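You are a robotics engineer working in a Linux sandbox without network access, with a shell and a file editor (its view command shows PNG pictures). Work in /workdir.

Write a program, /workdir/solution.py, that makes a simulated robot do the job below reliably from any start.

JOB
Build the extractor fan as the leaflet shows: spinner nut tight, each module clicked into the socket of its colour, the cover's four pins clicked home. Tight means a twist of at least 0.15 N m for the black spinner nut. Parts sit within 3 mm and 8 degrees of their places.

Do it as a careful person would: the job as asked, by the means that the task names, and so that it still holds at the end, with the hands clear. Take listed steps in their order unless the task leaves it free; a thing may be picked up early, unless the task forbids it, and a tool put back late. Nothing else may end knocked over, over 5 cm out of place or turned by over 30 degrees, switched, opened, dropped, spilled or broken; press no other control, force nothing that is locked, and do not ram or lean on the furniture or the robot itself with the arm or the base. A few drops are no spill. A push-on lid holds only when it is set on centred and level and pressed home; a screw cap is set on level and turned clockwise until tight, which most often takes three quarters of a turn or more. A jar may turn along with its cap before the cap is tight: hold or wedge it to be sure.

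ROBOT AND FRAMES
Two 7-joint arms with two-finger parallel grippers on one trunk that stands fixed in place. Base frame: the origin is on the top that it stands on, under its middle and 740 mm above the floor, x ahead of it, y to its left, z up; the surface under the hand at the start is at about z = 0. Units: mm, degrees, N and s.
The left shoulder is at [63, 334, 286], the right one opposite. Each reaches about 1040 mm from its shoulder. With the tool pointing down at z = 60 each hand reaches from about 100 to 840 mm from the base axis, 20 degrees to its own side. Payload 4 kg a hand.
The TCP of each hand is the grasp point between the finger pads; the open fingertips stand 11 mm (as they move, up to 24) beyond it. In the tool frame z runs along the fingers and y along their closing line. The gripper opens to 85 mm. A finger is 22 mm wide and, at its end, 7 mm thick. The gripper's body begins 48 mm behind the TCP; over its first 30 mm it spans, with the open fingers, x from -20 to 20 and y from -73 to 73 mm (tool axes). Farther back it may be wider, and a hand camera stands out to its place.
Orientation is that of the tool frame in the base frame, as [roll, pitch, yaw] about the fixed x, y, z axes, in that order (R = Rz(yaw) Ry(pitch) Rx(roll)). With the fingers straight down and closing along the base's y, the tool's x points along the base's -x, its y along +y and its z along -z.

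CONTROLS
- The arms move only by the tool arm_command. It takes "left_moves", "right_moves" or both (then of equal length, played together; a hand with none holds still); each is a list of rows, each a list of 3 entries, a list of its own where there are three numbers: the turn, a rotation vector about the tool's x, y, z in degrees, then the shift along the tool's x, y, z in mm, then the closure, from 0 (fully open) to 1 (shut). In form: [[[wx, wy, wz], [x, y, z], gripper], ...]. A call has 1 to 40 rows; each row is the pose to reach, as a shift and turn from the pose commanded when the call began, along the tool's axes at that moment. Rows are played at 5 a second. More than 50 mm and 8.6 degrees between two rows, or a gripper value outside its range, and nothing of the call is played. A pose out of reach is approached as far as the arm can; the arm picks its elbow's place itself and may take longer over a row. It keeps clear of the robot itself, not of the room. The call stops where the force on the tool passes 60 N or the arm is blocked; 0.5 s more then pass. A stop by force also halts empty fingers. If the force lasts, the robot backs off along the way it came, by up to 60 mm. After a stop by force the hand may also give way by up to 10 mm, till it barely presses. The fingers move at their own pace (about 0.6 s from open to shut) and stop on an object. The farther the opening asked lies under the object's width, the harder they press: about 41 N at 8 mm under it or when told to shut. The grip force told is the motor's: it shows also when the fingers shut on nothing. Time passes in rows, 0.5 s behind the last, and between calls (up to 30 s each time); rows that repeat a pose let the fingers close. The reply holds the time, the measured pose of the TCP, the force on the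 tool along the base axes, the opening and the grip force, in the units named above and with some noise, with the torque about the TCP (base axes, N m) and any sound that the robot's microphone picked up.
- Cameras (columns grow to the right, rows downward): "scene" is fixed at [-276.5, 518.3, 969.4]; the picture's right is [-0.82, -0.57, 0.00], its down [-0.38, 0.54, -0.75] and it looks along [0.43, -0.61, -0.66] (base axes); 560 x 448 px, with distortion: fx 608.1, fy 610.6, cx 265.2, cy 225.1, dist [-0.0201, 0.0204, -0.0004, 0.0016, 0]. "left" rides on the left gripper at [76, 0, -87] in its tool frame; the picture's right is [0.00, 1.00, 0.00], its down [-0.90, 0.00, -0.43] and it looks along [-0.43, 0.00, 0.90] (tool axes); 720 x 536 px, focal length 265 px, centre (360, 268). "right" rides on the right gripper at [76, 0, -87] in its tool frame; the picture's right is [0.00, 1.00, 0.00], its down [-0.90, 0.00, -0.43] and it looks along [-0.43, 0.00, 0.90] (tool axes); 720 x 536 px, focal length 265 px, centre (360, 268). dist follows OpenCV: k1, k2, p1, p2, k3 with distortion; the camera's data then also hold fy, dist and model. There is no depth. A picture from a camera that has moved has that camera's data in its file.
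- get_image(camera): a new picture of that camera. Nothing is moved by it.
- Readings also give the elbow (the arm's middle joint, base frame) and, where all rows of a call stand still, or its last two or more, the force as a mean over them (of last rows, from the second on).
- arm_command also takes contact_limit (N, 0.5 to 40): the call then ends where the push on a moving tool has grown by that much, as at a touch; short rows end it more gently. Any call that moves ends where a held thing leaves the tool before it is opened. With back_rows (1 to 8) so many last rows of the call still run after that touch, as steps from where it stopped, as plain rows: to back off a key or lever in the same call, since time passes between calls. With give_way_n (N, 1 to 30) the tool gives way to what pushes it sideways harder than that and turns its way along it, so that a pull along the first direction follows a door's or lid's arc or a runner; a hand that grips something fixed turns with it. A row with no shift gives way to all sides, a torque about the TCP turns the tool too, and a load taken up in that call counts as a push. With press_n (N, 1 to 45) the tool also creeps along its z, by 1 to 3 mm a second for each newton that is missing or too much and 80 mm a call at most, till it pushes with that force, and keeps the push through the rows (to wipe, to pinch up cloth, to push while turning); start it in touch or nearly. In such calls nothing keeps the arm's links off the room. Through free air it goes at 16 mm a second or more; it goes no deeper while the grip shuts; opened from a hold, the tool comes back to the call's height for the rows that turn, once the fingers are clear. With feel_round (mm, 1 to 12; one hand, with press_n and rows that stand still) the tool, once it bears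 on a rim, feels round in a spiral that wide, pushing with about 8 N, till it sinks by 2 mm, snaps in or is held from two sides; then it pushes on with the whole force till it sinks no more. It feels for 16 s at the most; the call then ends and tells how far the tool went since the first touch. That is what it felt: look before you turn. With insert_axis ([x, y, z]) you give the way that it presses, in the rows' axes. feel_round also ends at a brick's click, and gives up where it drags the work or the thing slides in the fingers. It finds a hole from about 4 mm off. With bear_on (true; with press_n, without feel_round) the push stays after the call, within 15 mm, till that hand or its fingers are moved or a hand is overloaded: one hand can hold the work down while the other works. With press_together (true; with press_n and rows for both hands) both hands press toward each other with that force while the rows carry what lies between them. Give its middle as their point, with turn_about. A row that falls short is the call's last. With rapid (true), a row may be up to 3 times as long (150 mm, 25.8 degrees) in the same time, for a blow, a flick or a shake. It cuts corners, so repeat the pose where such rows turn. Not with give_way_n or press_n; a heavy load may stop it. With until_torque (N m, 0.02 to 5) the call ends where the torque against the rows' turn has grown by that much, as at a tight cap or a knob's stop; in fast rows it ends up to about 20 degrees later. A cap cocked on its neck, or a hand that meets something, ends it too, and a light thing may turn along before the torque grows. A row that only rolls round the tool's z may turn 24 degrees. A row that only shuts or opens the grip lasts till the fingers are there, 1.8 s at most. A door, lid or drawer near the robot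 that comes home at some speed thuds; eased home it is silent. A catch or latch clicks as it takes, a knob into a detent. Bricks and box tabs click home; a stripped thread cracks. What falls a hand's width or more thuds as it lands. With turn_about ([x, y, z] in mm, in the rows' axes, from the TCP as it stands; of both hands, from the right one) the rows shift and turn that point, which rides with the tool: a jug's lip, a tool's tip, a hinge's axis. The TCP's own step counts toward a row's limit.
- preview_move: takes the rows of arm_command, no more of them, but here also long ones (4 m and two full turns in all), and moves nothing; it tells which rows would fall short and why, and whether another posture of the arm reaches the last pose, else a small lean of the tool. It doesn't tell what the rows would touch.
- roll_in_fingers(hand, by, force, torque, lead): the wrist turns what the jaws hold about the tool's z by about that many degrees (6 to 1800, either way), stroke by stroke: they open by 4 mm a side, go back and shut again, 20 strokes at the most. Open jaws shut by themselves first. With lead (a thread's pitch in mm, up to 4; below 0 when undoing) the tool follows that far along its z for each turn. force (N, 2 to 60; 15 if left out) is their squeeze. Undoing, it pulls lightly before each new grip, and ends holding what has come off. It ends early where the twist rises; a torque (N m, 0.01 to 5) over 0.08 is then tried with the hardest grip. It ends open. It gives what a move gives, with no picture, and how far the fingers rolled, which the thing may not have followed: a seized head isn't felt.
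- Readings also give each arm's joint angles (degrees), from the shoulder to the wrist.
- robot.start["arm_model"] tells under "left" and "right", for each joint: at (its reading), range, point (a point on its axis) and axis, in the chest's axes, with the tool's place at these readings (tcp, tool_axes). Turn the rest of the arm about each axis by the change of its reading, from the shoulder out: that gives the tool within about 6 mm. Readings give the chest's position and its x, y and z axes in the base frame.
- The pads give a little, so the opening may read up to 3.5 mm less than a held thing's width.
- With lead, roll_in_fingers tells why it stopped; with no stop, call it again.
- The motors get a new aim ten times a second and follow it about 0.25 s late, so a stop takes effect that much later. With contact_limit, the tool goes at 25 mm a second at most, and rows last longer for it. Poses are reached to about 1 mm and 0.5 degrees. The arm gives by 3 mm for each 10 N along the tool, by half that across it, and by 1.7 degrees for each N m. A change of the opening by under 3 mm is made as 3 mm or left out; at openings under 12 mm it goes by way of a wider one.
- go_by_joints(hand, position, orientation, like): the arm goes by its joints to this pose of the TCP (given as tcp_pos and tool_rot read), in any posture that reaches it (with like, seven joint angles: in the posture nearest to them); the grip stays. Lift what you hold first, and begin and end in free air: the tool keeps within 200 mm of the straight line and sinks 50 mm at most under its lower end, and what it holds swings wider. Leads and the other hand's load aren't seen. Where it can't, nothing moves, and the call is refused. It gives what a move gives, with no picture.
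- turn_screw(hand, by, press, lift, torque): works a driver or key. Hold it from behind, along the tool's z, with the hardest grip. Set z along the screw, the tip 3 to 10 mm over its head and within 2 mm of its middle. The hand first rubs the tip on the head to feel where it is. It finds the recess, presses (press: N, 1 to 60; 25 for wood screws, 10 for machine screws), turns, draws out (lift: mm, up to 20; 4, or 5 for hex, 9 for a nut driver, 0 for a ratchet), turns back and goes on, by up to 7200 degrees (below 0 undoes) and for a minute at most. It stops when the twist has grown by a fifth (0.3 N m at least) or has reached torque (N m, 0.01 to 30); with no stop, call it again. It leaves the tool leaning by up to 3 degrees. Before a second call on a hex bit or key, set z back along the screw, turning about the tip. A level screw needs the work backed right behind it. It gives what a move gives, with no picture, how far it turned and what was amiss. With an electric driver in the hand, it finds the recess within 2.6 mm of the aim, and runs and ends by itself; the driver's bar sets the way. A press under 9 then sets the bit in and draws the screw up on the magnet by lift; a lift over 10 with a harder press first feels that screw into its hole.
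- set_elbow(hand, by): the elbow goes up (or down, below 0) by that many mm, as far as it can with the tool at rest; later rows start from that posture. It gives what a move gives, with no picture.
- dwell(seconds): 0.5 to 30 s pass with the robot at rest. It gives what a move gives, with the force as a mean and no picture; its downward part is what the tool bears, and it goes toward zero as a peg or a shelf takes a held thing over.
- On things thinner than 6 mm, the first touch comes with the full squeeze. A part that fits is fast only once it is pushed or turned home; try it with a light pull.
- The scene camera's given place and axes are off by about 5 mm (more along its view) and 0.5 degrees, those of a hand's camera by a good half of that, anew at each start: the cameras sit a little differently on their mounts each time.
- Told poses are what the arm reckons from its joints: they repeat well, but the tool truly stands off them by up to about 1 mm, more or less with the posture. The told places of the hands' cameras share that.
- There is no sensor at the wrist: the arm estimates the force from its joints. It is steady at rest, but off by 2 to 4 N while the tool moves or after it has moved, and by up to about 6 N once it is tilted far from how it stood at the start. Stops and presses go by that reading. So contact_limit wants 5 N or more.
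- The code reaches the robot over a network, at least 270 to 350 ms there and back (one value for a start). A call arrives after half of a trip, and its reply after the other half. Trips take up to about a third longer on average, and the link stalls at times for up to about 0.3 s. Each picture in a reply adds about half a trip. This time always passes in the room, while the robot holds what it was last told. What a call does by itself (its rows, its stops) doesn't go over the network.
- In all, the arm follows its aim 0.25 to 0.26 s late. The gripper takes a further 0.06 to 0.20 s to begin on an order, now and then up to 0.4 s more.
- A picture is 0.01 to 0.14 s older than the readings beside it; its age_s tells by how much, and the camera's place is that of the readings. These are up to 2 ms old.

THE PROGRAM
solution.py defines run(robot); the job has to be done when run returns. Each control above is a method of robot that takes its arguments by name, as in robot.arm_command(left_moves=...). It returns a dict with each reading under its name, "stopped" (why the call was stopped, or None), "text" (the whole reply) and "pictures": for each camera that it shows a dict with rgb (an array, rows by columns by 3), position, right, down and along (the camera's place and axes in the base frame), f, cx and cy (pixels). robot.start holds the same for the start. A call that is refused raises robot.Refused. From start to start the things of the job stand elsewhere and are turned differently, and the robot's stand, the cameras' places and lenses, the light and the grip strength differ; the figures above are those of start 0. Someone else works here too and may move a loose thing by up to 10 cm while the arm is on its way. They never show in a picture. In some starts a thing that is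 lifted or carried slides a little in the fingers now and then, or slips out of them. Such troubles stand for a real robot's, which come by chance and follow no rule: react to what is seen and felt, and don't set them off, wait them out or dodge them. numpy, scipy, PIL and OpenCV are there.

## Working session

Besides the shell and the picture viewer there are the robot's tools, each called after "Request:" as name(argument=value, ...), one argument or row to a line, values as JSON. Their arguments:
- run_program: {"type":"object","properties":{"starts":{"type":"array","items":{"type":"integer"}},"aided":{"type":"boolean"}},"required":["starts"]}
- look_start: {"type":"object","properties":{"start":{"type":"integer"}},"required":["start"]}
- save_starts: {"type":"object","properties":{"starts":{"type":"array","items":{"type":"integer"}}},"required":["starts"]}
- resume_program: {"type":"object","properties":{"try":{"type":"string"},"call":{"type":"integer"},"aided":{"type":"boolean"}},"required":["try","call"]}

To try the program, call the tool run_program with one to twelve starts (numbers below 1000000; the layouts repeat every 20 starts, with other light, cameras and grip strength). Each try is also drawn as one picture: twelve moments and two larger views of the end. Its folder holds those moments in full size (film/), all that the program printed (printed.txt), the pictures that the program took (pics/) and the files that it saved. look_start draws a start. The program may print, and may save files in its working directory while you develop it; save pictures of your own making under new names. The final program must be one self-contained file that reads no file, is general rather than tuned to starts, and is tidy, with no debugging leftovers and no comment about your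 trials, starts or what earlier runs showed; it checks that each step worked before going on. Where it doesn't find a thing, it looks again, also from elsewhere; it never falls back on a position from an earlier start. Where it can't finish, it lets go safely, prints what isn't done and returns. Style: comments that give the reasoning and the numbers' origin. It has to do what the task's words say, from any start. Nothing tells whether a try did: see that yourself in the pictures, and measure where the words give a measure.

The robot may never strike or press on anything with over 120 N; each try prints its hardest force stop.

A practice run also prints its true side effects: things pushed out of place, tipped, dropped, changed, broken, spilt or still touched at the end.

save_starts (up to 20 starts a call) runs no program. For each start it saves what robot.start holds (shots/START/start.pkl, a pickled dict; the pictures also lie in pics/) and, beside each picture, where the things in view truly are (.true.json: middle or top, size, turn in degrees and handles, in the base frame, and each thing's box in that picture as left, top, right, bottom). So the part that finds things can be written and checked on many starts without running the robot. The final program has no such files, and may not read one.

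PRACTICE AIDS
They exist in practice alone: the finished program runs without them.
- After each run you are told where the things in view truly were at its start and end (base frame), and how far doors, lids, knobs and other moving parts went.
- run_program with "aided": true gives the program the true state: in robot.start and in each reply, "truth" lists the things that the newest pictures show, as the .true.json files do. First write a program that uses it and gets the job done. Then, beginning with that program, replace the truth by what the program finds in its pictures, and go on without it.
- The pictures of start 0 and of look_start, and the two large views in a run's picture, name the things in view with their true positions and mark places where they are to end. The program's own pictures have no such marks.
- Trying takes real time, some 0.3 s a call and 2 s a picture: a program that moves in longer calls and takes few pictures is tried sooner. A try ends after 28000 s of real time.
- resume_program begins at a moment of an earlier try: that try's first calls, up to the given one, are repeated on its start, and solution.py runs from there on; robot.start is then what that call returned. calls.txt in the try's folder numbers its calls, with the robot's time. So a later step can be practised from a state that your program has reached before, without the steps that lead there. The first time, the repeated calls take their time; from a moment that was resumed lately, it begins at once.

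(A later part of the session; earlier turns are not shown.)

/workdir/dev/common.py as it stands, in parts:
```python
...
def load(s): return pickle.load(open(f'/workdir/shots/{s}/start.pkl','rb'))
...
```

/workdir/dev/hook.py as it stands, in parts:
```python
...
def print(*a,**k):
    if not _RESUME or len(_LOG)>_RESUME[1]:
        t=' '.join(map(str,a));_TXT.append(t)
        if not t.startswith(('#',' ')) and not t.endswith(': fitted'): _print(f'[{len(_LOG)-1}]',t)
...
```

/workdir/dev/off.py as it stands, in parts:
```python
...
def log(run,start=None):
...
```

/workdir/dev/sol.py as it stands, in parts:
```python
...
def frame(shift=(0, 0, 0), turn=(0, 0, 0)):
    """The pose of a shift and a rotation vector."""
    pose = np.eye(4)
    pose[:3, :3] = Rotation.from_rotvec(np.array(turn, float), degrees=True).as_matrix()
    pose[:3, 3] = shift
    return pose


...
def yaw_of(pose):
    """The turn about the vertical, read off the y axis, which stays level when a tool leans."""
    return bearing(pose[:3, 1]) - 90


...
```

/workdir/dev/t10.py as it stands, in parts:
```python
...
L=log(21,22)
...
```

```bash
cd /workdir && cat src/5_job.py
```

```text
# -------------------------------------------------------------------------------------- the job

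GOOD = 0.6      # a thing counts as seen when this share of its outline lies on edges
TOUCH = 7       # N: the lightest push that stands out from the arm's own reading error
ATTEMPTS = 6


class Job:
    def __init__(self, robot):
        self.hands = [Hand(robot, 'left'), Hand(robot, 'right')]
        self.parts = kit()
        self.motor, self.impeller, self.nut, *_, self.cover = self.parts[:-len(POSTS)]
        self.housing = self.board = None    # the housing's pose; the board's corners
        self.level = 9.0                    # the board's top; measured once the housing is found

    # ---- what stands where

    def things(self, but=None):
        """All that is known to stand about, as (shape, pose)."""
        things = [(HOUSING, self.housing)] if self.housing is not None else []
        for part in self.parts:
            carrier = next((hand for hand in self.hands if hand.load is part), None)
            if part is but:
                continue
            if carrier:
                things.append((part.shape, carrier.pose @ carrier.held))
            elif part.seat is not None:
                things.append((part.shape, self.housing @ part.seat))
            elif part.pose is not None:
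                things.append((part.shape, part.pose))
        return things

    def off_board(self, points):
        """How far each point lies outside the board's outline (below 0 inside)."""
        sides = ConvexHull(self.board).equations
        return (points[..., :2] @ sides[:, :2].T + sides[:, 2]).max(-1)

    def room(self, pose, width, but=None):
        """The gap that a hand has to all around it when it comes down to a pose."""
        points = apply(pose, hand_points(width))
        # Things beside the board aren't looked at; they are taken to rise as steeply as the leaflet.
        gaps = [((points[:, 2] - self.level) / 2 + 20 - self.off_board(points)).min()]
        points = np.vstack([points + (0, 0, up) for up in (0, 20, 40)])
        gaps += [shape.gap(apply(inv(where), points)) for shape, where in self.things(but)
                 if norm(where[:2, 3] - pose[:2, 3]) < 250]
        return min(gaps)

    def place(self, part):
        """Where a part belongs. The shaft stands where the part before sits, within its play."""
        below = {self.impeller: self.motor, self.nut: self.impeller}.get(part)
        at = apply(below.seat, (0, 0, below.height))[:2] if below else part.home[:2]
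        return self.housing @ frame((*at, part.home[2]))

    # ---- getting about

    def make_way(self, hand, point):
        """Takes a hand off to its own side of a point; the robot doesn't keep the two hands apart."""
        if hand.outward * (hand.pose[1, 3] - point[1]) < 330:
            y = np.clip(point[1] + hand.outward * 410, hand.shoulder[1] - 500, hand.shoulder[1] + 500)
            at = np.array([390, y, 280])
            self.travel(hand, tool_pose(at, hand.bearing(at) + 180), alone=False)

    def other(self, hand):
        return self.hands[hand is self.hands[0]]

    def travel(self, hand, goal, alone=True):
        """Takes a hand up, over everything and down to a goal; the other makes way first."""
        if alone:
            self.make_way(self.other(hand), goal[:3, 3])
        clear = self.level + PLATE_HEIGHT + BUILT_HEIGHT + 34 + (hand.load.grip if hand.load else 0)
        up, over = (raised(pose, max(0, clear - pose[2, 3])) for pose in (hand.pose, goal))
        if norm(goal[:2, 3] - hand.pose[:2, 3]) < 6 and norm(turn_of(inv(hand.pose) @ goal)) < 6:
            hand.move(goal, pace=25)
        else:
            hand.raise_elbow()
            hand.move(up, over, goal, pace=25 if hand.load else 45)

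    def viewpoint(self, hand, target, distance, around=180, lean=0):
        """A pose from which the camera has the target well above the fingers, or None."""
        ray = np.array([-np.sin(np.radians(9)), 0, np.cos(np.radians(9))])
        for extra in (0, 10, 20, -10, 30, -20):
            pose = tool_pose(target, hand.bearing(target) + around, lean + extra) @ frame(-distance * ray - CAMERA)
            if hand.strain(pose) < np.inf and (self.board is None or self.room(pose, 60) > 0):
                return pose
        return None

    def look_at(self, target, distance, hand=None, around=180, lean=0):
        """A view of a point, by the given hand or else the one that gets there best."""
        target = np.asarray(target, float)
        hands = [hand] if hand else sorted(self.hands, key=lambda h: norm(h.pose[:2, 3] - target[:2]))
        for turn, hand in product((0, -60, 60), hands):
            pose = self.viewpoint(hand, target, distance, around + turn, lean)
            if pose is not None:
                self.travel(hand, pose)
                return hand.look()
        raise Setback(f'no hand can look at {target.round()}')

    # ---- finding things

    def track(self, *views):
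        """Updates the housing's pose, for it slides a little whenever it is worked on."""
        covered = self.cover.seat is not None
        shape, within = (COVER, self.cover.seat) if covered else (HOUSING, np.eye(4))
        others = [thing for thing in self.things() if thing[0] not in (shape, HOUSING)]
        match = fit(shape, self.housing @ within, views, (5, 5, 1, 0, 0, 4), (10, 6, 3, 2), others)
        if match.support < GOOD:
            raise Setback('the housing is not where it was')
        self.housing = match.pose @ inv(within)

    def find_housing(self):
        """Searches the table in front of both arms."""
        for around, y in product((180, 110), (-200, 100, -450)):
            view = self.look_at((300, y, 0), 400, around=around)
            guess = spot_housing(view, self.level + PLATE_HEIGHT)
            if guess is not None:
                match = fit(HOUSING, guess, [view], (8, 8, 4, 0, 0, 5), (8, 5, 3, 2))
                if match.support > GOOD:
                    self.housing = match.pose
                    return
        raise Setback('the housing was not found')

    def calibrate(self, hand):
        """Finds how the camera sits on its mount: seen from all sides, the housing must agree."""
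        views = [self.look_at(self.housing[:3, 3], 200, hand, around, lean)
                 for around, lean in ((265, 0), (180, 25), (95, 0))]
        match = fit(HOUSING, self.housing, views, (8, 8, 5, 0, 0, 4), (10, 6, 4, 3, 2, 2),
                    mount=(3, 3, 5, 0.4, 0.4, 0.4))
        if match.support < GOOD:
            raise Setback(f'the {hand.side} camera could not be calibrated')
        hand.mount, self.housing = hand.mount @ match.mount, match.pose
        self.level = self.housing[2, 3] - PLATE_HEIGHT

    def recognise(self, view, part):
        """The part's pose if a view shows it standing on the board, or None."""
        shape, level = (PIN_IN_RACK, self.level + 2) if part.shape is PIN else (part.shape, self.level)
        cells = to_place(np.stack(np.meshgrid(*map(np.arange, PLAN_SIZE)), -1))
        others = self.things(but=part)
        best, found = GOOD + 0.1, None
        for guess in spot_part(view, part, level, self.off_board(cells) < 10):
            middle = apply(guess, [(0, 0, part.patch[1])])
            if any(other.gap(apply(inv(where), middle)) < 3 for other, where in others):
                continue
            near = [thing for thing in others if norm(thing[1][:2, 3] - guess[:2, 3]) < 200]
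            match = fit(shape, guess, [view], (6, 6, 1, 0, 0, 15), (8, 6, 4, 2.5, 2), near)
            if match.shown > 0.6 and match.support > best and view.shows_colour(shape, match.pose, near, part.colour):
                best, found = match.support, match.pose
        return found

    def survey(self):
        """Finds the housing and the board, calibrates both cameras and notes where the parts are."""
        self.find_housing()
        views = []
        for hand in self.hands:
            self.calibrate(hand)
            views.append(self.look_at(self.housing[:3, 3] + (0, hand.outward * 190, 0), 300, hand))
        self.board = spot_board(views, self.level)
        if self.board is None:
            raise Setback('the board was not found')
        for view, part in product(views, self.parts):
            if part.pose is None:
                part.pose = self.recognise(view, part)

    def search(self, part):
        """Looks over the whole board for a part, stretch by stretch and from several sides."""
        middle = self.board.mean(0)
        length = max(np.diff(self.board[:3], axis=0), key=norm)
        for around, share in product((180, 100, 260), (-0.3, 0, 0.3)):
            part.pose = self.recognise(self.look_at((*(middle + share * length), self.level), 300, around=around),
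                                       part)
            if part.pose is not None:
                return
        raise Setback(f'the {part.name} was not found')

    # ---- taking a part

    def ways_in(self, hand, part, held):
        """The tool poses that put a held part in its place. It keeps its turn as far as it can."""
        place = self.place(part)
        if part.period:
            off = yaw_of(part.pose) - yaw_of(place)
            return [spun(place, off - wrap(off, part.period)) @ inv(held)]
        return [spun(place, yaw) @ inv(held) for yaw in range(0, 360, 15)]

    def best_grip(self, part):
        """The hand, tool pose and width by which a part is best taken and brought to its place."""
        turns = range(0, 360, 15 if len(part.widths) == 1 else 90)
        best = (np.inf, None)
        for lean, hand, turn in product((0, 10, 20, -10, 30, -20), self.hands, turns):
            width = part.widths[turn // 90 % len(part.widths)]
            # A leaning finger dips with one corner; the part then sits nearer to that corner.
            aside = 4 * np.sign(lean)
            point = apply(part.pose, (0, 0, part.grip + 7 * abs(np.sin(np.radians(lean)))))
            pose = tool_pose(point, yaw_of(part.pose) + turn, lean) @ frame((-aside, 0, -tip_length(width)))
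            cost = abs(lean) / 3 + hand.strain(pose)
            if cost < best[0]:
                cost += min(map(hand.strain, self.ways_in(hand, part, inv(pose) @ part.pose)))
            if cost < best[0]:
                cost += max(0, 8 - self.room(pose, width + 16, but=part)) ** 2 / 4
            if cost < best[0]:
                best = (cost, (hand, pose, width))
        if best[1] is None:
            raise Setback(f'the {part.name} is out of reach')
        return best[1]

    def sight(self, part):
        """Looks at a part from close above, by the hand that is to take it. It may have been moved."""
        for _ in range(4):
            if part.pose is None:
                self.search(part)
            expected, hand = part.pose, self.best_grip(part)[0]
            view = self.look_at(apply(expected, (0, 0, part.height)), 215, hand)
            part.pose = self.recognise(view, part)
            if part.pose is not None and norm(part.pose[:3, 3] - expected[:3, 3]) < 50:
                return view
        raise Setback(f'the {part.name} was not seen from close by')

    def take(self, part):
        """Grips a part and lifts it. Gives the hand that holds it."""
        first = self.sight(part)
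        hand, grip, width = self.best_grip(part)
        self.make_way(self.other(hand), self.housing[:3, 3])
        within = inv(part.pose) @ grip
        hover = part.height - part.grip + 15
        hand.closure = 1 - (width + 16) / 85
        self.travel(hand, raised(grip, hover))
        views, others = [first, hand.look()], self.things(but=part)
        shape = PIN_IN_RACK if part.shape is PIN else part.shape
        match = fit(shape, part.pose, views, (3, 3, 1, 0, 0, 5), others=others)
        if match.support < GOOD:
            raise Setback(f'the {part.name} has been moved')
        part.pose = fit(shape, match.pose, views[1:], (1, 1, 0, 0, 0, 2), (3, 2), others).pose
        grip = part.pose @ within
        hand.move(raised(grip, hover - 8), pace=6)
        hand.lower(hand.pose[2, 3] - grip[2, 3], TOUCH, pace=4)
        if hand.pose[2, 3] > grip[2, 3] + 3:
            raise Setback(f'the fingers met something over the {part.name}')
        hand.open_to(0)
        if abs(hand.width - width) > 3.5:
            raise Setback(f'the fingers closed on {hand.width:.0f} mm, not on the {part.name}')
        hand.load, hand.held = part, inv(hand.pose) @ part.pose
        hand.held[1, 3] = 0     # the jaws have centred it
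        hand.rise(22, pace=6)
        return hand

    # ---- setting it in

    def check_load(self, hand, view):
        """Measures how the part lies in the fingers now: it may have slid or swung between the pads."""
        part = hand.load
        pads = hand.pose @ frame((0, 0, tip_length(hand.width) - 4))
        twist = 5 if len(part.widths) == 1 else 1
        guess = hand.pose @ hand.held
        steady = fit(part.shape, guess, [view], (0.7, 0.5, 0.4, 0, 0, twist), (3, 2), axes=pads)
        slid = fit(part.shape, guess, [view], (3, 0.5, 3, 0.5, 5, twist), (14, 9, 6, 4, 2.5, 2), axes=pads)
        match = slid if slid.support > steady.support + 0.12 else steady
        if match.support > GOOD:    # else, as with the black nut in shade, touch has to tell
            hand.held = inv(hand.pose) @ match.pose

    def set_in(self, hand, part):
        """Carries the held part to its place and lowers it until it rests there."""
        def goal(height):
            return raised(self.ways_in(hand, part, hand.held)[way], height)

        def height():
            return (inv(self.place(part)) @ hand.pose @ hand.held)[2, 3]

        costs = [hand.strain(pose) + max(0, 8 - self.room(raised(pose, part.loose), hand.width + 16, part))
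                 for pose in self.ways_in(hand, part, hand.held)]
        way = np.argmin(costs)
        self.travel(hand, goal(part.entry + 14))
        for aside in [(0, 0), (0, 0), (1, 0), (-1, 0), (0, 1), (0, -1)]:
            for over in (6, 3):
                view = hand.look()
                self.check_load(hand, view)
                if part is not self.cover:      # the cover hides the housing; that was measured just before
                    self.track(view)
                hand.move(goal(part.entry + over) @ frame((*aside, 0)), pace=6)
            hand.lower(height() - part.loose + 5, TOUCH)
            if part.loose + 2 < height() < (part.entry + part.loose) / 2:
                hand.lower(height() - part.loose + 10, 15)      # it is deep in its guide, but sticks
            if height() < part.loose + 2.5:
                return
            hand.rise(part.entry + 6 - height(), pace=6)
        raise Setback(f'the {part.name} does not go in')

    def let_go(self, hand):
        part = hand.load
        part.pose = hand.pose @ hand.held
        hand.open_to(hand.width + 16)
        hand.rise(part.height - part.grip + 22)

    def inspect(self, hand, part):
        """Measures from two viewpoints how a part sits; gives its pose relative to its place."""
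        views = [hand.look(), self.look_at(apply(self.place(part), (0, 0, part.height)), 190, hand, lean=15)]
        if part is not self.cover:
            self.track(*views)
        others = [] if part is self.cover else self.things(but=part)
        match = fit(part.shape, part.pose, views, (2, 2, 3, 2, 2, 8), others=others)
        if match.support < GOOD - 0.1:
            raise Setback(f'the {part.name} is not seen in its place')
        part.pose = match.pose
        return inv(self.place(part)) @ part.pose

    def accept(self, hand, part, height=0.0):
        """Counts a part as fitted if it sits well within the 3 mm and 8 degrees asked for."""
        off = self.inspect(hand, part)
        miss = norm(off[:3, 3] - (0, 0, height))
        turn = max(tilt_of(off), abs(wrap(yaw_of(off), part.period)) if part.period else 0)
        if miss > 2.3 or turn > 6:
            raise Setback(f'the {part.name} sits {miss:.1f} mm and {turn:.0f} degrees off')
        part.seat = inv(self.housing) @ part.pose

    def press(self, part):
        """Presses a part from above with shut fingertips, harder each time, until it has clicked."""
        def goal(yaw, lean):
            # Pressed a little toward the middle, the housing can't tip off its blocks.
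            top = apply(self.housing, (*np.multiply(part.home[:2], 0.98), part.home[2] + part.height))
            return tool_pose(top, yaw, lean) @ frame((0, 0, -tip_length(0)))

        hand, *posture = min(product(self.hands, yaw_of(self.housing) + np.arange(0, 360, 90), (0, 5)),
                             key=lambda way: way[0].strain(goal(*way[1:])) + way[2])
        hand.closure, hand.heard = 1.0, ''
        self.travel(hand, raised(goal(*posture), part.loose + 15))
        self.track(hand.look())
        hand.move(raised(goal(*posture), part.loose + 4), pace=6)
        for force in (22, 31, 40):
            # The arm gives by up to 0.6 mm for each newton.
            hand.lower(hand.pose[2, 3] - goal(*posture)[2, 3] + 0.7 * force, force)
            if 'snap' in hand.heard:
                break
        else:
            hand.play([hand.aim] * 10, press_n=45)
        part.clicked |= 'snap' in hand.heard
        part.pose = self.place(part)
        hand.rise(25)
        return hand

    # ---- the nut

    def hold_housing(self, hand):
        """Grips a post from outside, leaning far over to leave the shaft to the other hand."""
        def grip(post):
            inward = bearing(self.housing[:3, :3] @ (*np.negative(post), 0))
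            return tool_pose(apply(self.housing, (*post, 24)), inward, 38) @ frame((0, 0, -12))

        post = min(POSTS, key=lambda at: abs(wrap(yaw_of(grip(at)) + 90 * hand.outward)))
        hand.closure = 1 - 36 / 85
        self.travel(hand, grip(post) @ frame((0, 0, -60)), alone=False)
        self.track(hand.look())
        hand.move(grip(post) @ frame((0, 0, -20)), pace=10)
        hand.move(grip(post), pace=6)
        hand.open_to(0)
        if abs(hand.width - 15) > 3.5:
            raise Setback('the post was not caught')

    def tighten(self, hand):
        """Runs the nut down, then turns it tight while the other hand holds the housing."""
        nut, holder = self.nut, self.other(hand)
        hand.roll(1750)     # 6.1 of its 7 mm: the loose housing would turn along with a tight nut
        nut.pose = raised(self.place(nut), 1.3)
        hand.open_to(44)
        hand.rise(45)
        if self.inspect(hand, nut)[2, 3] > 3.5:
            raise Setback('the nut did not take the thread')

        def grip():
            # The strokes run from this yaw 70 degrees on, with the camera away from the holding hand.
            top = apply(self.place(nut), (0, 0, nut.grip + 1 + tip_length(26)))
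            return tool_pose(top, 145 - 90 * holder.outward)

        self.travel(hand, raised(grip(), 70))
        self.hold_housing(holder)
        self.track(hand.look())
        hand.move(raised(grip(), 20), pace=10)
        tight = 0
        for _ in range(16):
            hand.move(grip(), pace=6)
            tight = tight + 1 if hand.roll(70, torque=0.4) else 0
            if tight == 2:
                break
        hand.open_to(44)
        hand.rise(45)
        holder.open_to(36)
        holder.move(holder.pose @ frame((0, 0, -60)), pace=10)
        self.make_way(holder, self.housing[:3, 3])
        if not tight:
            raise Setback('the nut did not come tight')

    # ---- the whole

    def fit_part(self, part):
        if part is self.cover:
            self.sight(part)
            self.track(self.look_at(self.housing[:3, 3], 200, self.best_grip(part)[0]))
        hand = self.take(part)
        self.set_in(hand, part)
        if part is self.nut:
            self.tighten(hand)
        elif part.loose:
            hand.heard = ''
            hand.lower(part.loose + 8, 15)
            part.clicked = 'snap' in hand.heard
            self.let_go(hand)
            if not part.clicked:
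                hand = self.press(part)
        else:
            self.let_go(hand)
        if part.clicked:
            part.seat = inv(self.housing) @ self.place(part)
        else:
            self.accept(hand, part)
        if part is self.cover:      # from here on its holes stand for the posts
            seat = spun(frame(part.home), yaw_of(part.seat) - wrap(yaw_of(part.seat), 180))
            self.housing, part.seat = part.pose @ inv(seat), seat

    def put_back(self, hand):
        """Sets a held part down where it was taken from."""
        part = hand.load
        self.travel(hand, raised(part.pose @ inv(hand.held), 25))
        hand.lower(30, TOUCH)
        self.let_go(hand)

    def recover(self):
        """Frees both hands after a setback."""
        for hand in self.hands:
            if hand.load:
                hand.rise(45)
                self.put_back(hand)

    def build(self):
        self.survey()
        for part in self.parts:
            for attempt in range(ATTEMPTS):
                try:
                    self.fit_part(part)
                    break
                except Setback as setback:
                    print(f'{part.name}: {setback}')
                    self.recover()
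                    if 'slipped' not in str(setback) and 'moved' not in str(setback):
                        return
                    part.pose = raised(part.pose, self.level - part.pose[2, 3])
            print(f'{part.name}: fitted')


def run(robot):
    job = Job(robot)
    job.build()
    for hand in job.hands:
        job.make_way(hand, job.housing[:3, 3])
```

```bash
cd /workdir && for f in dev/hook.py dev/off.py dev/exp_drop.py dev/fallen.py dev/pr.sh dev/sh.py dev/t6.py dev/kin.py; do echo "=== $f"; cat $f; done; ls -t dev | head; nproc; free -g
```

```text
=== dev/hook.py


# ======== development only
import re as _re, pickle as _pk, time as _t, traceback as _tb, inspect as _in
_LOG=[];_CUR=[];_run=run;_fit=fit
def _load(d):
    import glob,os
    d='/workdir/runs/'+d;L=_pk.load(open(d+'/x_log.pkl','rb'))
    fs=iter([f for f in sorted(glob.glob(d+'/pics/*.png'),key=lambda f:int(os.path.basename(f).split('_')[0])) if not os.path.basename(f).startswith('000')])
    for m,kw,rep in L[1:]:
        for c,p in rep['pictures'].items():
            if 'file' not in p: p['file']=next(fs)
    return L
_print=print;_TXT=[]
def print(*a,**k):
    if not _RESUME or len(_LOG)>_RESUME[1]:
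        t=' '.join(map(str,a));_TXT.append(t)
        if not t.startswith(('#',' ')) and not t.endswith(': fitted'): _print(f'[{len(_LOG)-1}]',t)
class _Rec:
    def __init__(s,r):
        s.r=r;s.start=r.start;s.Refused=r.Refused;s.n=0;s.old=[]
        if _RESUME:
            s.old=_load(_RESUME[0])[:_RESUME[1]+1];s.start=s.old[0][2]
        _LOG.append(('start',{},s.start))
    def __getattr__(s,k):
        def f(**kw):
            if s.n+1<len(s.old):
                s.n+=1;m,_,rep=s.old[s.n];assert m==k,('diverged',s.n,m,k)
                for p in rep['pictures'].values(): p['rgb']=cv2.imread(p['file'])[...,::-1].copy()
                _LOG.append((k,kw,rep));return rep
            rep=_inject(s.r,k,kw);_LOG.append((k,kw,rep));s.n+=1
            if k!='get_image':
                a=kw.get('hand') or ('left' if 'left_moves' in kw else 'right')
                who=[x.function for x in _in.stack(0)[1:6] if x.function not in('play',)]
                extra=' '.join(l for l in rep['text'].split('\n') if not l.startswith(('left_','right_','chest','time_s','left joints','right joints')))
                extra=_re.sub(r'(left|right) joints allow a turn.*?\]','',extra).strip()
                extra=extra.replace('the force on the tool changed by as much as was asked','touch').replace("; the commanded pose now lies on the row's line, as far along as the tool got",'')
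                print(f"#{s.n} {rep['time_s']} {a[0]} {'<'.join(who[:3])} {rep[a+'_tcp_pos']} y{wrap(rep[a+'_tool_rot'][2]+180):.0f} w{rep[a+'_grip_width']} F{rep[a+'_wrist_force']} q{[round(x) for x in rep[a+'_joint angles']]} {kw.get('contact_limit','')} {extra[:200]}")
            else:
                for t in rep.get('truth') or []:
                    if _CUR and _CUR[-1] in t['name'].split() and t.get('centre') and t['centre'][2]>(26 if _CUR[-1]=='pin' else 0): print('      true',t['name'][:12],t['centre'],'yaw',t.get('yaw'),'tilt',t.get('tilt'))
            return rep
        return f
_DROP={};_JOB=[];_ji=Job.__init__
def _init(self,r): _JOB.append(self);_ji(self,r)
Job.__init__=_init
def _inject(r,k,kw):
    """recovery practice: open the fingers after so many carried rows"""
    if k=='arm_command' and len(kw)==1:
        (key,rows),=kw.items();h=_JOB[0].hands[key[0]=='r']
        if h.load and h.load.name in _DROP and rows[0][2]>0.99:
            left=_DROP[h.load.name];_DROP[h.load.name]-=len(rows)
            if left<len(rows):
                del _DROP[h.load.name];o=max(0,1-(h.width+10)/85)
                rep=r.arm_command(**{key:rows[:left]+[[a,b,o] for a,b,_ in (rows+rows[-1:]*4)[left:left+3]]})
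                rep=r.arm_command(**{key:[[[0,0,0],[0,0,0],1.0]]*5})
                print('drop',h.load.name,'at',np.round(rep[h.side+'_tcp_pos']))
                return {**rep,'stopped':'the held thing left the tool'}
    return getattr(r,k)(**kw)
def _name(sh):
    return next((k for k,v in globals().items() if v is sh),sh.stuff[0])
def fit(shape,pose,views,*a,**k):
    m=_fit(shape,pose,views,*a,**k);who=_in.stack(0)[1].function
    if who!='recognise':
        print(f"   fit {who} {_name(shape)} n{len(_LOG)-1} sup {m.support:.2f} shown {m.shown:.2f} at {m.pose[:3,3].round(1)} yaw {yaw_of(m.pose):.1f} tilt {tilt_of(m.pose):.1f} moved {(m.pose[:3,3]-pose[:3,3]).round(1)}",
              *([m.mount[:3,3].round(1),turn_of(m.mount).round(2)] if k.get('mount') else []))
    return m
_rec=Job.recognise
def _recognise(self,view,part,*a,**k):
    r=_rec(self,view,part,*a,**k)
    if r is not None: print(f"   recognised {part.name} n{len(_LOG)-1} at {r[:3,3].round(1)} yaw {yaw_of(r):.1f} tilt {tilt_of(r):.0f}")
    return r
Job.recognise=_recognise
_fp=Job.fit_part
def _fit_part(self,part):
    _CUR.append(part.name.split()[0]);return _fp(self,part)
Job.fit_part=_fit_part
def run(robot):
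    t=_t.time();r=_Rec(robot)
    try: _run(r)
    except Exception: print(_tb.format_exc()[-900:])
    finally:
        _pk.dump([(k,kw,{**rep,'pictures':{c:{a:b for a,b in p.items() if a!='rgb'} for c,p in rep['pictures'].items()}}) for k,kw,rep in _LOG],open('x_log.pkl','wb'))
        print('real',round(_t.time()-t),'cpu',round(_t.process_time()),'fitted',sum(x.endswith(': fitted') for x in _TXT));open('log.txt','w').write('\n'.join(_TXT)+'\n')
=== dev/off.py
"""offline helpers"""
import sys,glob,json,pickle,os
sys.path.insert(0,'/workdir/dev')
import numpy as np,cv2
import sol
from sol import *
from common import save,grid,crop
def rundir(run,st='*'): return glob.glob(f'/workdir/runs/{run:03d}_start{st}')[0]
def pics(run,st='*'):
    out=[]
    for f in sorted(glob.glob(rundir(run,st)+'/pics/*.png'),key=lambda f:int(os.path.basename(f).split('_')[0])):
        if os.path.basename(f).startswith('000'): continue
        p=json.load(open(f[:-4]+'.json'));p['rgb']=cv2.imread(f)[...,::-1].copy();p['side']=f[:-4].split('_')[-1];out.append(p)
    return out
CAM=frame(CAMERA);a=np.arcsin(0.43);CAM[:3,:3]=np.transpose([[0,1,0],[-np.cos(a),0,-np.sin(a)],[-np.sin(a),0,np.cos(a)]])
def mkview(p,mount=np.eye(4),width=85):
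    v=View(p,np.eye(4),[]);tool=v.pose@inv(CAM);v.tool=tool
    v.hides=[(Shape([('plain',c) for c in finger_corners(width)]),tool)];v.pose=v.pose@mount
    return v
def draw(v,things,k=4,box=None,others=(),reach=2):
    pts=np.vstack([v.pixels(apply(w,s.corners)) for s,w in things])
    if box is None:
        box=[*np.maximum(pts.min(0)-15,0).astype(int),*np.minimum(pts.max(0)+15,(720,536)).astype(int)]
    im=crop(np.uint8(v.rgb),box,k).copy()
    for s,w in things:
        P,o,st,sh=v.visible_outline(s,w,others)
        if len(P)==0: continue
        off,ok,_=v.edges(P,o,st,reach)
        for q,f,c in zip((v.pixels(P)-box[:2]+0.5)*k-0.5,off,ok):
            cv2.circle(im,tuple(np.round(q).astype(int).tolist()),1,(0,255,0) if c and abs(f)<1 else (255,0,255) if c else (255,255,0),-1)
    return im
def show(m): return f"sup {m.support:.2f} shown {m.shown:.2f} at {m.pose[:3,3].round(1)} yaw {yaw_of(m.pose):.1f} tilt {tilt_of(m.pose):.1f} mount {m.mount[:3,3].round(1)} {turn_of(m.mount).round(2)}"
def cost_of(shape,groups,leeway=(2,2,0,0,0,2)):
    tot=[]
    for pose,views,oth in groups:
        m=fit(shape,pose,views,leeway,(3,2),oth)
        for v in views:
            p,o,s,_=v.visible_outline(shape,m.pose,oth)
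            if len(p)<10: continue
            off,ok,_=v.edges(p,o,s,2.5)
            tot.append(np.where(ok,np.log1p((off/0.6)**2),2).mean())
    return np.mean(tot)
def descend(make,x,groups,steps=(1,0.5,0.25),leeway=(2,2,0,0,0,2),free=None):
    x=dict(x);best=cost_of(make(**x),groups,leeway);print('start',round(best,3))
    for st in steps:
        for _ in range(3):
            ch=False
            for k in free or x:
                for d in (st,-st):
                    while True:
                        y={**x,k:x[k]+d};c=cost_of(make(**y),groups,leeway)
                        if c<best-1e-3: best,x,ch=c,y,True
                        else: break
            if not ch: break
        print(st,round(best,3),x)
    return x
def log(run,start=None):
    d=glob.glob(f'/workdir/runs/{run:03d}_start{start if start is not None else "*"}')[0]
    L=pickle.load(open(d+'/x_log.pkl','rb'))
    fs=[f for f in sorted(glob.glob(d+'/pics/*.png'),key=lambda f:int(os.path.basename(f).split('_')[0])) if not os.path.basename(f).startswith('000')]
    k=0
    for m,kw,rep in L[1:]:
        for c,p in rep['pictures'].items():
            if 'file' in p: continue
            assert fs[k].endswith(c+'.png'),(fs[k],c)
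            p['file']=fs[k];k+=1
    return L
def pic(L,n):
    (c,p),=L[n][2]['pictures'].items()
    return {**p,'rgb':cv2.imread(p['file'])[...,::-1].copy(),'side':c}
def view_at(L,n,mount=np.eye(4),tint=None):
    p=pic(L,n);c=p['side']
    rep=next(r for _,_,r in L[n::-1] if c+'_tcp_pos' in r)
    v=mkview(p,mount,rep[c+'_grip_width'])
    if tint is not None: v.tint=tint
    return v
class Done(BaseException): pass
class Replay:
    replay=True
    class Refused(Exception): pass
    def __init__(s,L,stop=None): s.L=L;s.n=0;s.start=L[0][2];s.stop=stop or len(L)-1
    def __getattr__(s,k):
        def f(**kw):
            s.n+=1
            if s.n>s.stop: raise Done()
            m,kw0,rep=s.L[s.n]
            if m!=k: print('DIVERGED at',s.n,m,k);raise Done()
            if rep['pictures']: p=pic(s.L,s.n);rep={**rep,'pictures':{p['side']:p}}
            return rep
        return f
def job_at(L,stop=None):
    j=Job(Replay(L,stop))
    try: j.build()
    except Done: pass
    except Setback as e: print('setback',e)
    return j

def tint_of(v):
    logs=np.log(v.rgb[:FINGER_ROW].reshape(-1,3)+12);logs=logs[logs.max(1)<np.log(260)]
    b=logs[logs.mean(1)>np.median(logs.mean(1))];return np.median(b-b.mean(1,keepdims=True),axis=0)
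TRUE={'motor':(415,-10,9),'impeller':(227,60,9),'nut':(415,-90,9),'blue module':(195,-28,9),'green module':(195,-84,9),'orange module':(245,-28,9),'red module':(245,-84,9),'cover':(331,-420,9),'pin 1':(201,-355,11),'pin 2':(201,-400,11),'pin 3':(201,-445,11),'pin 4':(201,-490,11)}
def shots():
    for s in sorted(map(int,os.listdir('/workdir/shots'))):
        st=pickle.load(open(f'/workdir/shots/{s}/start.pkl','rb'))
        for c in ('left','right'):
            v=mkview(st['pictures'][c]);v.tint=tint_of(v);v.name=f'{s}{c[0]}';yield v
def inview(v,p,m=10):
    u=v.pixels(np.array(p,float));return m<u[0]<720-m and m<u[1]<FINGER_ROW-m
=== dev/exp_drop.py
import random
def _build(self):
    self.survey();P={p.name.split()[0] if p.shape is not PIN else p.name:p for p in self.parts}
    plan=random.choice('ABBC');print('plan',plan)
    first,drops={'A':(['motor','impeller'],['nut','red','green','orange','blue']),'B':(['cover'],['pin 1','pin 2','pin 3','pin 4']),'C':([],['red','green','orange','blue','nut','impeller','motor','cover'])}[plan]
    for n in first:
        for _ in range(3):
            try: self.fit_part(P[n]);break
            except Setback as e: print(e);self.recover()
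    for n in drops:
        part=P[n];_CUR.append(part.name.split()[0])
        try:
            tilt=plan=='C' and n not in('cover','impeller')
            if not tilt: _DROP[part.name]=random.randint(3,26)
            hand=self.take(part)
            if tilt:
                hand.rise(60,25);at=np.array([random.uniform(280,400),random.uniform(-60,60),130])
                hand.move(tool_pose(at,hand.bearing(at)+180,-random.uniform(30,55)));_DROP[part.name]=0;hand.rise(1)
            self.set_in(hand,part);print('no drop');self.let_go(hand);part.seat=inv(self.housing)@part.pose
        except Setback as e:
            print(e)
            if 'slipped' not in str(e): self.recover();continue
            at=np.r_[part.pose[:2,3],30];part.pose=None;hand=min(self.hands,key=lambda h:norm(h.pose[:2,3]-at[:2]))
            try:
                hand.rise(40,25)
                for a in (180,100,260):
                    self.look_at(at,250,around=a)
                print('views',part.name,len(_LOG)-1)
            except Setback as e: print(e)
            part.seat=None;part.pose=frame((0,900,0))
Job.build=_build
=== dev/fallen.py
from off import *
def cases(run):
    for d in sorted(glob.glob(f'/workdir/runs/{run:03d}_start*'),key=lambda d:int(d.split('start')[-1])):
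        st=int(d.split('start')[-1]);L=log(run,st)
        for line in open(d+'/log.txt'):
            if line.startswith('views'):
                *name,n=line.split()[1:];n=int(n);ns=[k for k in range(n+1) if L[k][0]=='get_image'][-3:]
                T={}
                for k in ns:
                    for t in L[k][2]['truth']:
                        if name[0] in t['name'].split(): T[tuple(np.round(np.array(t['centre'])/3))]=t
                yield st,L,' '.join(name),ns,list(T.values())
if __name__=='__main__':
    ims=[]
    for st,L,name,ns,T in cases(23):
        T=[t for t in T if not(abs(t['centre'][0]-201)<2 and t['centre'][2]==25)]
        print(st,name,ns,[(t['centre'],t['yaw'],t.get('tilt')) for t in T])
        for t in T[-1:]:
            for n in ns:
                v=view_at(L,n);u=v.pixels(np.array(t['centre'],float)).astype(int)
                if 30<u[0]<690 and 30<u[1]<506: im=crop(np.uint8(v.rgb),[u[0]-28,u[1]-28,u[0]+28,u[1]+28],2.7).copy()
                else: im=np.zeros((151,151,3),np.uint8)
                cv2.putText(im,f'{st} {name} t{t.get("tilt")}',(2,12),0,0.4,(255,255,0),1);ims.append(im)
    save('m',grid(ims,9))
=== dev/pr.sh
#!/bin/bash
# pr.sh run start [from-call [lines]]
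f=/workdir/runs/$(printf %03d $1)_start$2/log.txt
awk -v n=${3:-0} '/^#/{k=substr($1,2)+0} k>=n' $f | sed 's/ q\[[^]]*\]//; s/move<travel<//; s/<fit_part//; s/stopped in row [0-9]* ([a-z]* hand): //' | cut -c1-${W:-150} | head -${4:-200}
=== dev/sh.py
"""sh.py run start n... : draw what the program believed at these pictures"""
from off import *
run,st=int(sys.argv[1]),int(sys.argv[2]);L=log(run,st);ims=[]
want=set(map(int,sys.argv[3:]));rec=[]
_fit=sol.fit
import inspect
def spy(shape,pose,views,*a,**k):
    m=_fit(shape,pose,views,*a,**k);fr=inspect.stack(0)[1]
    if R.n in want and fr.function!='recognise':
        oth=k.get('others',a[2] if len(a)>2 else ())
        for v in views[-2:]:
            im=draw(v,[(shape,m.pose)],1,others=oth);k_=max(1,min(6,460//max(im.shape[:2])));im=draw(v,[(shape,m.pose)],k_,others=oth)
            cv2.putText(im,f'{R.n} {fr.function} {m.support:.2f}',(3,14),0,0.5,(255,255,0),1);ims.append(im)
        print(R.n,fr.function,show(m)[:75])
    return m
sol.fit=spy
R=Replay(L,max(want));j=Job(R)
try: j.build()
except Done: pass
except Setback as e: print('setback',e)
save('m',grid(ims,4))
=== dev/t6.py
from off import *
import time
parts=kit();R={};S={}
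H=frame((265,-210,53))
j=Job.__new__(Job);j.hands=[];j.parts=parts;j.housing=H;j.level=9;j.board=np.array([(165,-520),(465,-520),(465,105),(165,105.)])
def views():
    yield from shots()
    for run,st in ((13,21),(14,22),(14,23)):
        for i,p in enumerate(pics(run,st)[:8]):
            v=mkview(p);v.tint=tint_of(v);v.name=f'r{st}.{i}';yield v
for v in list(views())[int(sys.argv[1])::2]:
    if all(inview(v,apply(H,(*at,0)),12) for at in SOCKETS.values()):
        g=spot_housing(v,53)
        m=g is not None and fit(HOUSING,g,[v],(8,8,4,.3,.3,5),(8,5,3,2))
        R.setdefault('housing',[]).append((v.name,bool(m and m.support>GOOD and norm(m.pose[:3,3]-H[:3,3])<12)))
    for p in parts: p.pose=None
    for p in parts:
        p.pose=j.recognise(v,p)
        key=p.name if p.shape is not PIN else 'pin'
        if p.pose is not None:
            ok=any(norm(p.pose[:2,3]-at[:2])<12 for n,at in TRUE.items() if n.startswith(key))
            if ok: S.setdefault(key,[]).append(j.dbg)
            if not ok: R.setdefault('FALSE '+key,[]).append((v.name,p.pose[:2,3].round().tolist(),round(float(j.dbg),2),0))
    for p in parts:
        at=TRUE[p.name]
        if all(inview(v,q,2) for q in apply(frame(at),p.shape.corners)):
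            sh=PIN_IN_RACK if p.shape is PIN else p.shape
            if v.visible_outline(sh,frame(at),[(HOUSING,H)]+[(q.shape,frame(TRUE[q.name])) for q in parts if q is not p])[3]>0.75:
                R.setdefault(p.name if p.shape is not PIN else 'pin',[]).append((v.name,any(q.shape is p.shape and q.pose is not None and norm(q.pose[:2,3]-at[:2])<12 for q in parts)))
for k,x in R.items(): print(k,sum(t[-1] for t in x),'/',len(x),[t[:-1] if len(t)>2 else t[0] for t in x if not t[-1]][:14])

for k,x in S.items(): print(k,np.percentile(x,(0,3,10,50)).round(2))
=== dev/kin.py
import numpy as np
from scipy.spatial.transform import Rotation as Rot
class Kin:
    def __init__(s,start,name):
        m=start['arm_model'][name];c=np.array(start['chest position']);A=np.array(start['chest axes']).T
        s.at=np.array(m['at']);s.rng=np.array(m['range']);s.pt=np.array(m['point'])@A.T+c
        s.ax=np.array(m['axis'])@A.T;s.ax/=np.linalg.norm(s.ax,axis=1)[:,None]
        s.tcp=A@np.array(m['tcp'])+c;s.R0=Rot.from_matrix(A@np.array(m['tool_axes']).T).as_matrix()
    def fk(s,q):
        R=np.eye(3);t=np.zeros(3);P=[];A=[]
        Rs=Rot.from_rotvec(s.ax*np.radians(q-s.at)[:,None]).as_matrix()
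        for i in range(7):
            P.append(R@s.pt[i]+t);A.append(R@s.ax[i])
            t=t+R@(s.pt[i]-Rs[i]@s.pt[i]);R=R@Rs[i]
        return R@s.tcp+t,R@s.R0,np.array(P),np.array(A)
    def ik(s,p,R,q,n=100):
        q=np.array(q,float)
        for _ in range(n):
            x,Rx,P,A=s.fk(q)
            e=np.r_[p-x,300*Rot.from_matrix(R@Rx.T).as_rotvec()]
            if np.linalg.norm(e)<0.2: break
            e*=min(1,60/np.linalg.norm(e))
            J=np.vstack([np.cross(A,x-P).T,300*A.T])
            free=np.ones(7,bool)
            for _ in range(3):
                Jf=J*free
                d=np.degrees(Jf.T@np.linalg.solve(Jf@Jf.T+100*np.eye(6),e))
                bad=((q+d<s.rng[:,0])|(q+d>s.rng[:,1]))&free
                if not bad.any():break
                free&=~bad
            q=np.clip(q+d,s.rng[:,0],s.rng[:,1])
        x,Rx,P,A=s.fk(q)
        return q,np.linalg.norm(np.r_[p-x,300*Rot.from_matrix(R@Rx.T).as_rotvec()])
t11.py
fallen.py
sol.py
exp_drop.py
hook.py
slide.py
pr.sh
t10.py
build.sh
off.py
2
               total        used        free      shared  buff/cache   available
Mem:               3           0           3           0           0           3
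Swap:              0           0           0
```

View /workdir/start0/pics/000_scene.png

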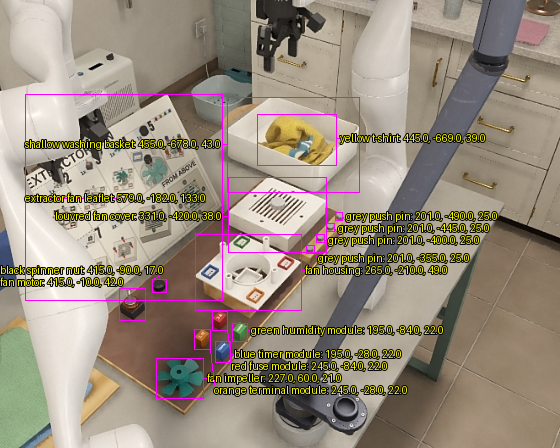

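```bash
cd /workdir && cat > dev/who.py <<'E'
from off import *
run=int(sys.argv[1])
for d in sorted(glob.glob(f'/workdir/runs/{run:03d}_start*'),key=lambda d:int(d.split('start')[-1])):
    st=int(d.split('start')[-1]);L=pickle.load(open(d+'/x_log.pkl','rb'));out=[]
    for line in open(d+'/log.txt'):
        if line.startswith('#') and 'open_to<take' in line:
            n=int(line.split()[0][1:]);s={'l':'left','r':'right'}[line.split()[2]];r=L[n][2]
            P=frame(r[s+'_tcp_pos']);P[:3,:3]=Rotation.from_euler('xyz',r[s+'_tool_rot'],degrees=True).as_matrix()
            lean=-np.degrees(np.arcsin(P[2,0]))
            out.append(f"{s[0]}{yaw_of(P):.0f}/{lean:.0f}")
    print(st,' '.join(out))
E
cd dev; python who.py 22; cd ..; grep -h -B1 -A0 "did not arrive" runs/022_*/log.txt | cut -c1-420; grep -h "would\|short" runs/022_*/log.txt | cut -c1-330 | head -12
```

```text
0 l-240/0 l-240/0 l-240/-0 l-270/-0 l-270/-0 l-270/-0 l-270/-0 r-180/0 l74/-10 r-210/10 l75/-10 r-224/20
1 l-240/0 l-240/-0 l-236/-0 l-265/0
2 l-239/0 l-240/0 r-122/-0
3 l-240/-0 l-240/-0 l-237/-0 l-270/0 l88/0 l-270/0 l90/0 r-165/-0 l76/-10 l77/-10 r-199/10 r-225/20
4 l-240/-0 l-240/-0 l-237/-0 l-270/-0 l-270/-0 l-270/-0 l-270/0 r-180/-0 l74/-10 r-224/20 r-210/10 l77/-10
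5 l-240/-0 l-240/-0 l-239/0 l-270/-0 l-270/0 l-270/0 l-270/-0 r-180/-0 r-213/20 l74/-10 l75/-10 r-208/10
6 l-240/-0 l-240/0 l-240/-0 l-270/0
7 l-240/0 l-240/-0 l-244/0 l-269/0 l-270/0 l88/-0 l-270/0 r-180/-0 l78/-10 l76/-10 r-196/10 r-212/20
#144 461.1 l move<rise<let_go [204.1, -261.9, 112.9] y86 w34.0 F[-2.7, -0.3, -1.1] q[69, 52, -16, 64, 14, 66, 9]  
red module: the left hand did not arrive (out of reach)
--
#147 480.4 l move<rise<let_go [208.1, -266.0, 111.8] y90 w33.7 F[0.7, 0.1, -2.2] q[69, 52, -15, 63, 13, 66, 6]  
red module: the left hand did not arrive (out of reach)
```

```bash
cd /workdir && grep -n "" runs/022_start0/log.txt | sed -n '/cover: fitted/,/pin 2: fitted/p' | sed 's/move<travel<//; s/<fit_part//; s/stopped in row [0-9]* ([a-z]* hand): //' | cut -d: -f2- | cut -c1-170 | head -70
```

```text
cover: fitted
#250 652.2 r make_way [390.4, -683.2, 280.7] y133 w49.9 F[2.0, 0.5, -1.1] q[-34, 26, 20, 80, -9, 76, 8]  
#251 656.0 l look_at [184.8, -273.4, 141.6] y102 w0.0 F[0.4, -0.7, 0.7] q[66, 40, -20, 88, 23, 36, -17]  
   recognised pin 1 n252 at [ 201.6 -355.1   11. ] yaw -0.4 tilt 0
#253 658.5 r make_way [390.9, -764.8, 281.1] y127 w49.9 F[2.2, 1.8, 0.2] q[-42, 34, 22, 65, -12, 83, 9]  
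#254 661.2 l take [201.8, -354.5, 79.5] y74 w34.1 F[-0.2, -1.7, 2.2] q[65, 62, -30, 52, 24, 62, 18]  
   fit take PIN_IN_RACK n255 sup 0.91 shown 1.00 at [ 201.7 -355.4   10.1] yaw -0.7 tilt 0.0 moved [ 0.  -0.3 -0.9]
   fit take PIN_IN_RACK n255 sup 1.00 shown 1.00 at [ 201.7 -355.5   10.1] yaw -0.7 tilt 0.0 moved [-0.  -0.1  0. ]
#256 663.2 l move<take [201.3, -355.2, 71.2] y74 w34.1 F[-0.2, -1.4, 1.3] q[65, 63, -29, 53, 24, 60, 17]  
#257 665.1 l lower<take [201.8, -355.4, 54.1] y74 w34.1 F[-0.1, -1.3, 1.8] q[65, 64, -29, 54, 24, 58, 17] 7 
#258 666.5 l open_to<take [201.8, -355.2, 54.1] y74 w17.6 F[0.1, -1.7, 1.8] q[65, 64, -29, 54, 24, 58, 17]  
#259 668.3 l move<rise<take [201.8, -355.5, 76.0] y74 w17.6 F[-2.6, -2.3, 0.9] q[65, 62, -29, 52, 24, 61, 17]  
#260 670.2 l raise_elbow<travel<set_in [202.1, -355.4, 76.0] y74 w17.6 F[-1.2, -0.8, -0.1] q[72, 60, -11, 53, 5, 59, 26]  left hand out of reach, approached as far as the
#261 673.8 l set_in [333.3, -211.1, 150.2] y119 w17.6 F[-0.8, -2.1, 2.5] q[64, 41, 2, 78, -1, 51, -2]  
      true grey push pi [333.0, -212.0, 121.0] yaw -46.0 tilt 0
   fit check_load PIN n262 sup 0.90 shown 0.67 at [ 333.3 -211.6  106.2] yaw 45.1 tilt 0.1 moved [-0.2 -0.3  0. ]
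   fit check_load PIN n262 sup 0.88 shown 0.66 at [ 333.4 -211.9  106.5] yaw 45.0 tilt 0.2 moved [-0.1 -0.5  0.3]
   fit track COVER n262 sup 0.98 shown 0.67 at [ 267.2 -210.6   49.2] yaw -1.2 tilt 0.2 moved [-0.7 -0.3 -0.3]
#263 675.7 l move<set_in [333.4, -211.7, 140.9] y118 w17.6 F[-0.4, -2.3, 3.1] q[64, 42, 1, 78, -1, 50, 0]  
      true grey push pi [333.0, -212.0, 112.0] yaw -47.0 tilt 0
   fit check_load PIN n264 sup 0.84 shown 0.69 at [ 333.3 -211.8   97. ] yaw 43.2 tilt 0.0 moved [-0.   0.4  0.1]
   fit check_load PIN n264 sup 0.76 shown 0.65 at [ 335.5 -216.4   99.1] yaw 44.6 tilt 11.7 moved [ 2.1 -4.2  2.3]
   fit track COVER n264 sup 0.97 shown 0.65 at [ 267.2 -210.3   49.1] yaw -1.2 tilt 0.2 moved [ 0.   0.3 -0.1]
#265 677.5 l move<set_in [333.3, -211.8, 137.8] y118 w17.6 F[0.0, -1.1, 2.7] q[64, 42, 1, 78, -1, 50, -1]  
#266 679.7 l lower<set_in [332.6, -212.1, 127.1] y118 w17.6 F[-2.6, 0.2, 7.2] q[64, 42, 1, 79, -1, 48, -1] 7 
#267 682.7 l lower<_fit_part [332.7, -212.4, 119.3] y118 w17.6 F[-1.6, 0.0, 3.8] q[64, 43, 1, 80, -1, 47, -1] 15 heard: snap touch
#268 684.4 l open_to<let_go [333.8, -211.5, 119.2] y118 w33.7 F[-1.1, -0.3, 2.0] q[64, 43, 1, 80, -1, 47, -1]  
#269 686.2 l move<rise<let_go [333.1, -211.0, 150.0] y118 w33.7 F[0.2, -3.0, -1.1] q[64, 41, 1, 78, 0, 51, -1]  
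pin 1: fitted
#270 688.7 l make_way [389.6, -63.4, 280.1] y130 w33.7 F[0.5, -1.4, 0.5] q[52, 29, 4, 73, -2, 78, 2]  
#271 691.9 r look_at [189.1, -474.1, 170.2] y132 w49.9 F[0.7, 1.2, -2.1] q[-30, 4, 20, 133, -2, 53, 3]  
      true grey push pi [332.0, -212.0, 90.0] yaw -47.0 tilt 2
   recognised pin 2 n272 at [ 202.8 -489.7   10.9] yaw 0.6 tilt 0
#273 695.1 l make_way [389.6, 199.9, 279.2] y158 w33.7 F[-2.2, -2.7, -0.7] q[33, 8, 14, 103, -2, 69, 3]  
#274 697.3 r take [202.9, -490.5, 79.2] y151 w34.1 F[0.9, 2.1, -0.8] q[-33, 21, 15, 138, -5, 30, 22]  
      true grey push pi [332.0, -212.0, 90.0] yaw -47.0 tilt 2
   fit take PIN_IN_RACK n275 sup 0.96 shown 1.00 at [ 202.6 -489.4   10. ] yaw 0.2 tilt 0.0 moved [-0.1  0.2 -0.9]
   fit take PIN_IN_RACK n275 sup 1.00 shown 1.00 at [ 202.8 -489.5   10. ] yaw 0.1 tilt 0.0 moved [ 0.1 -0.1  0. ]
#276 699.2 r move<take [203.2, -489.7, 70.2] y150 w34.1 F[-0.4, 1.3, -1.2] q[-34, 23, 14, 138, -6, 29, 23]  
#277 700.9 r lower<take [203.2, -489.6, 55.0] y150 w34.1 F[0.6, 2.2, -0.3] q[-35, 26, 13, 139, -7, 25, 24] 7 
#278 702.5 r open_to<take [203.3, -489.8, 54.8] y150 w18.0 F[1.1, 1.9, -0.4] q[-35, 26, 13, 139, -7, 25, 24]  
#279 704.3 r move<rise<take [203.3, -490.2, 76.9] y150 w18.0 F[0.1, 1.9, -1.2] q[-33, 22, 15, 138, -5, 30, 22]  
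#280 709.2 r set_in [268.7, -143.5, 148.6] y-136 w18.0 F[-0.5, 1.2, 0.2] q[24, 19, -23, 120, 9, 53, -9]  
#281 710.2 r set_in [269.5, -143.0, 148.7] y-136 w18.0 F[-0.1, 0.9, -0.4] q[24, 20, -23, 120, 9, 53, -9]  
      true grey push pi [333.0, -212.0, 90.0] yaw -47.0 tilt 1
      true grey push pi [269.0, -144.0, 119.0] yaw -17.0 tilt 1
   fit check_load PIN n282 sup 0.77 shown 0.70 at [ 269.5 -143.8  103.9] yaw 70.4 tilt 0.9 moved [ 0.6 -0.2 -0.1]
   fit check_load PIN n282 sup 0.83 shown 0.68 at [ 270.4 -143.   105.3] yaw 71.0 tilt 1.2 moved [1.5 0.6 1.4]
   fit track COVER n282 sup 0.88 shown 0.71 at [ 268.1 -210.    49.6] yaw -1.3 tilt 0.2 moved [0.8 0.3 0.4]
#283 712.1 r move<set_in [269.6, -143.7, 141.6] y-133 w18.0 F[1.4, 0.1, 0.6] q[23, 20, -24, 120, 10, 52, -6]  
      true grey push pi [333.0, -212.0, 90.0] yaw -47.0 tilt 1
      true grey push pi [269.0, -144.0, 112.0] yaw -14.0 tilt 0
   fit check_load PIN n284 sup 0.85 shown 0.70 at [ 269.8 -143.9   96.7] yaw 74.2 tilt 0.3 moved [ 0.4  0.2 -0.1]
   fit check_load PIN n284 sup 0.89 shown 0.67 at [ 270.7 -142.9   98. ] yaw 74.5 tilt 0.2 moved [1.3 1.2 1.3]
   fit track COVER n284 sup 0.87 shown 0.66 at [ 268.  -210.1   49.5] yaw -1.2 tilt 0.2 moved [-0.1 -0.1 -0.1]
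#285 713.9 r move<set_in [269.5, -143.5, 138.7] y-133 w18.0 F[1.7, 1.5, 0.6] q[23, 21, -24, 121, 10, 51, -6]  
#286 716.2 r lower<set_in [268.7, -143.8, 129.0] y-133 w18.0 F[0.3, 1.5, -3.3] q[24, 22, -23, 122, 10, 49, -7] 7 touch
#287 718.5 r lower<_fit_part [269.1, -143.6, 124.3] y-134 w18.0 F[0.6, 1.4, 0.2] q[24, 22, -23, 122, 11, 48, -8] 15 touch
#288 720.0 r open_to<let_go [269.3, -143.4, 125.2] y-134 w34.3 F[1.1, 2.1, 0.6] q[24, 22, -23, 122, 11, 48, -8]  
#289 721.8 r move<rise<let_go [270.0, -143.4, 155.5] y-134 w34.3 F[1.6, 0.6, 0.3] q[23, 19, -24, 119, 9, 54, -5]  
#290 725.8 r make_way [391.6, -555.2, 278.9] y146 w34.3 F[0.5, 0.7, -1.4] q[-25, 14, 12, 95, -3, 71, 4]  
#291 729.0 l press [269.2, -145.3, 151.3] y89 w0.0 F[0.1, -1.5, -0.2] q[61, 37, -9, 84, 6, 59, 20]  
      true grey push pi [333.0, -212.0, 90.0] yaw -47.0 tilt 1
      true grey push pi [268.0, -144.0, 95.0] yaw -15.0 tilt 1
   fit track COVER n292 sup 0.97 shown 0.60 at [ 267.3 -210.1   49.1] yaw -1.3 tilt 0.2 moved [-0.6 -0.  -0.3]
#293 731.0 l move<press [269.3, -145.6, 139.6] y89 w0.0 F[-1.0, -3.4, 0.5] q[61, 38, -9, 85, 7, 58, 20]  
#294 734.2 l lower<press [269.7, -146.2, 131.1] y89 w0.0 F[0.1, -2.5, 0.2] q[61, 39, -9, 86, 7, 56, 19] 22 heard: snap touch
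#295 735.8 l move<rise<press [268.7, -145.3, 156.3] y89 w0.0 F[-2.1, -3.5, -1.2] q[60, 37, -10, 84, 6, 60, 20]  
pin 2: fitted
```

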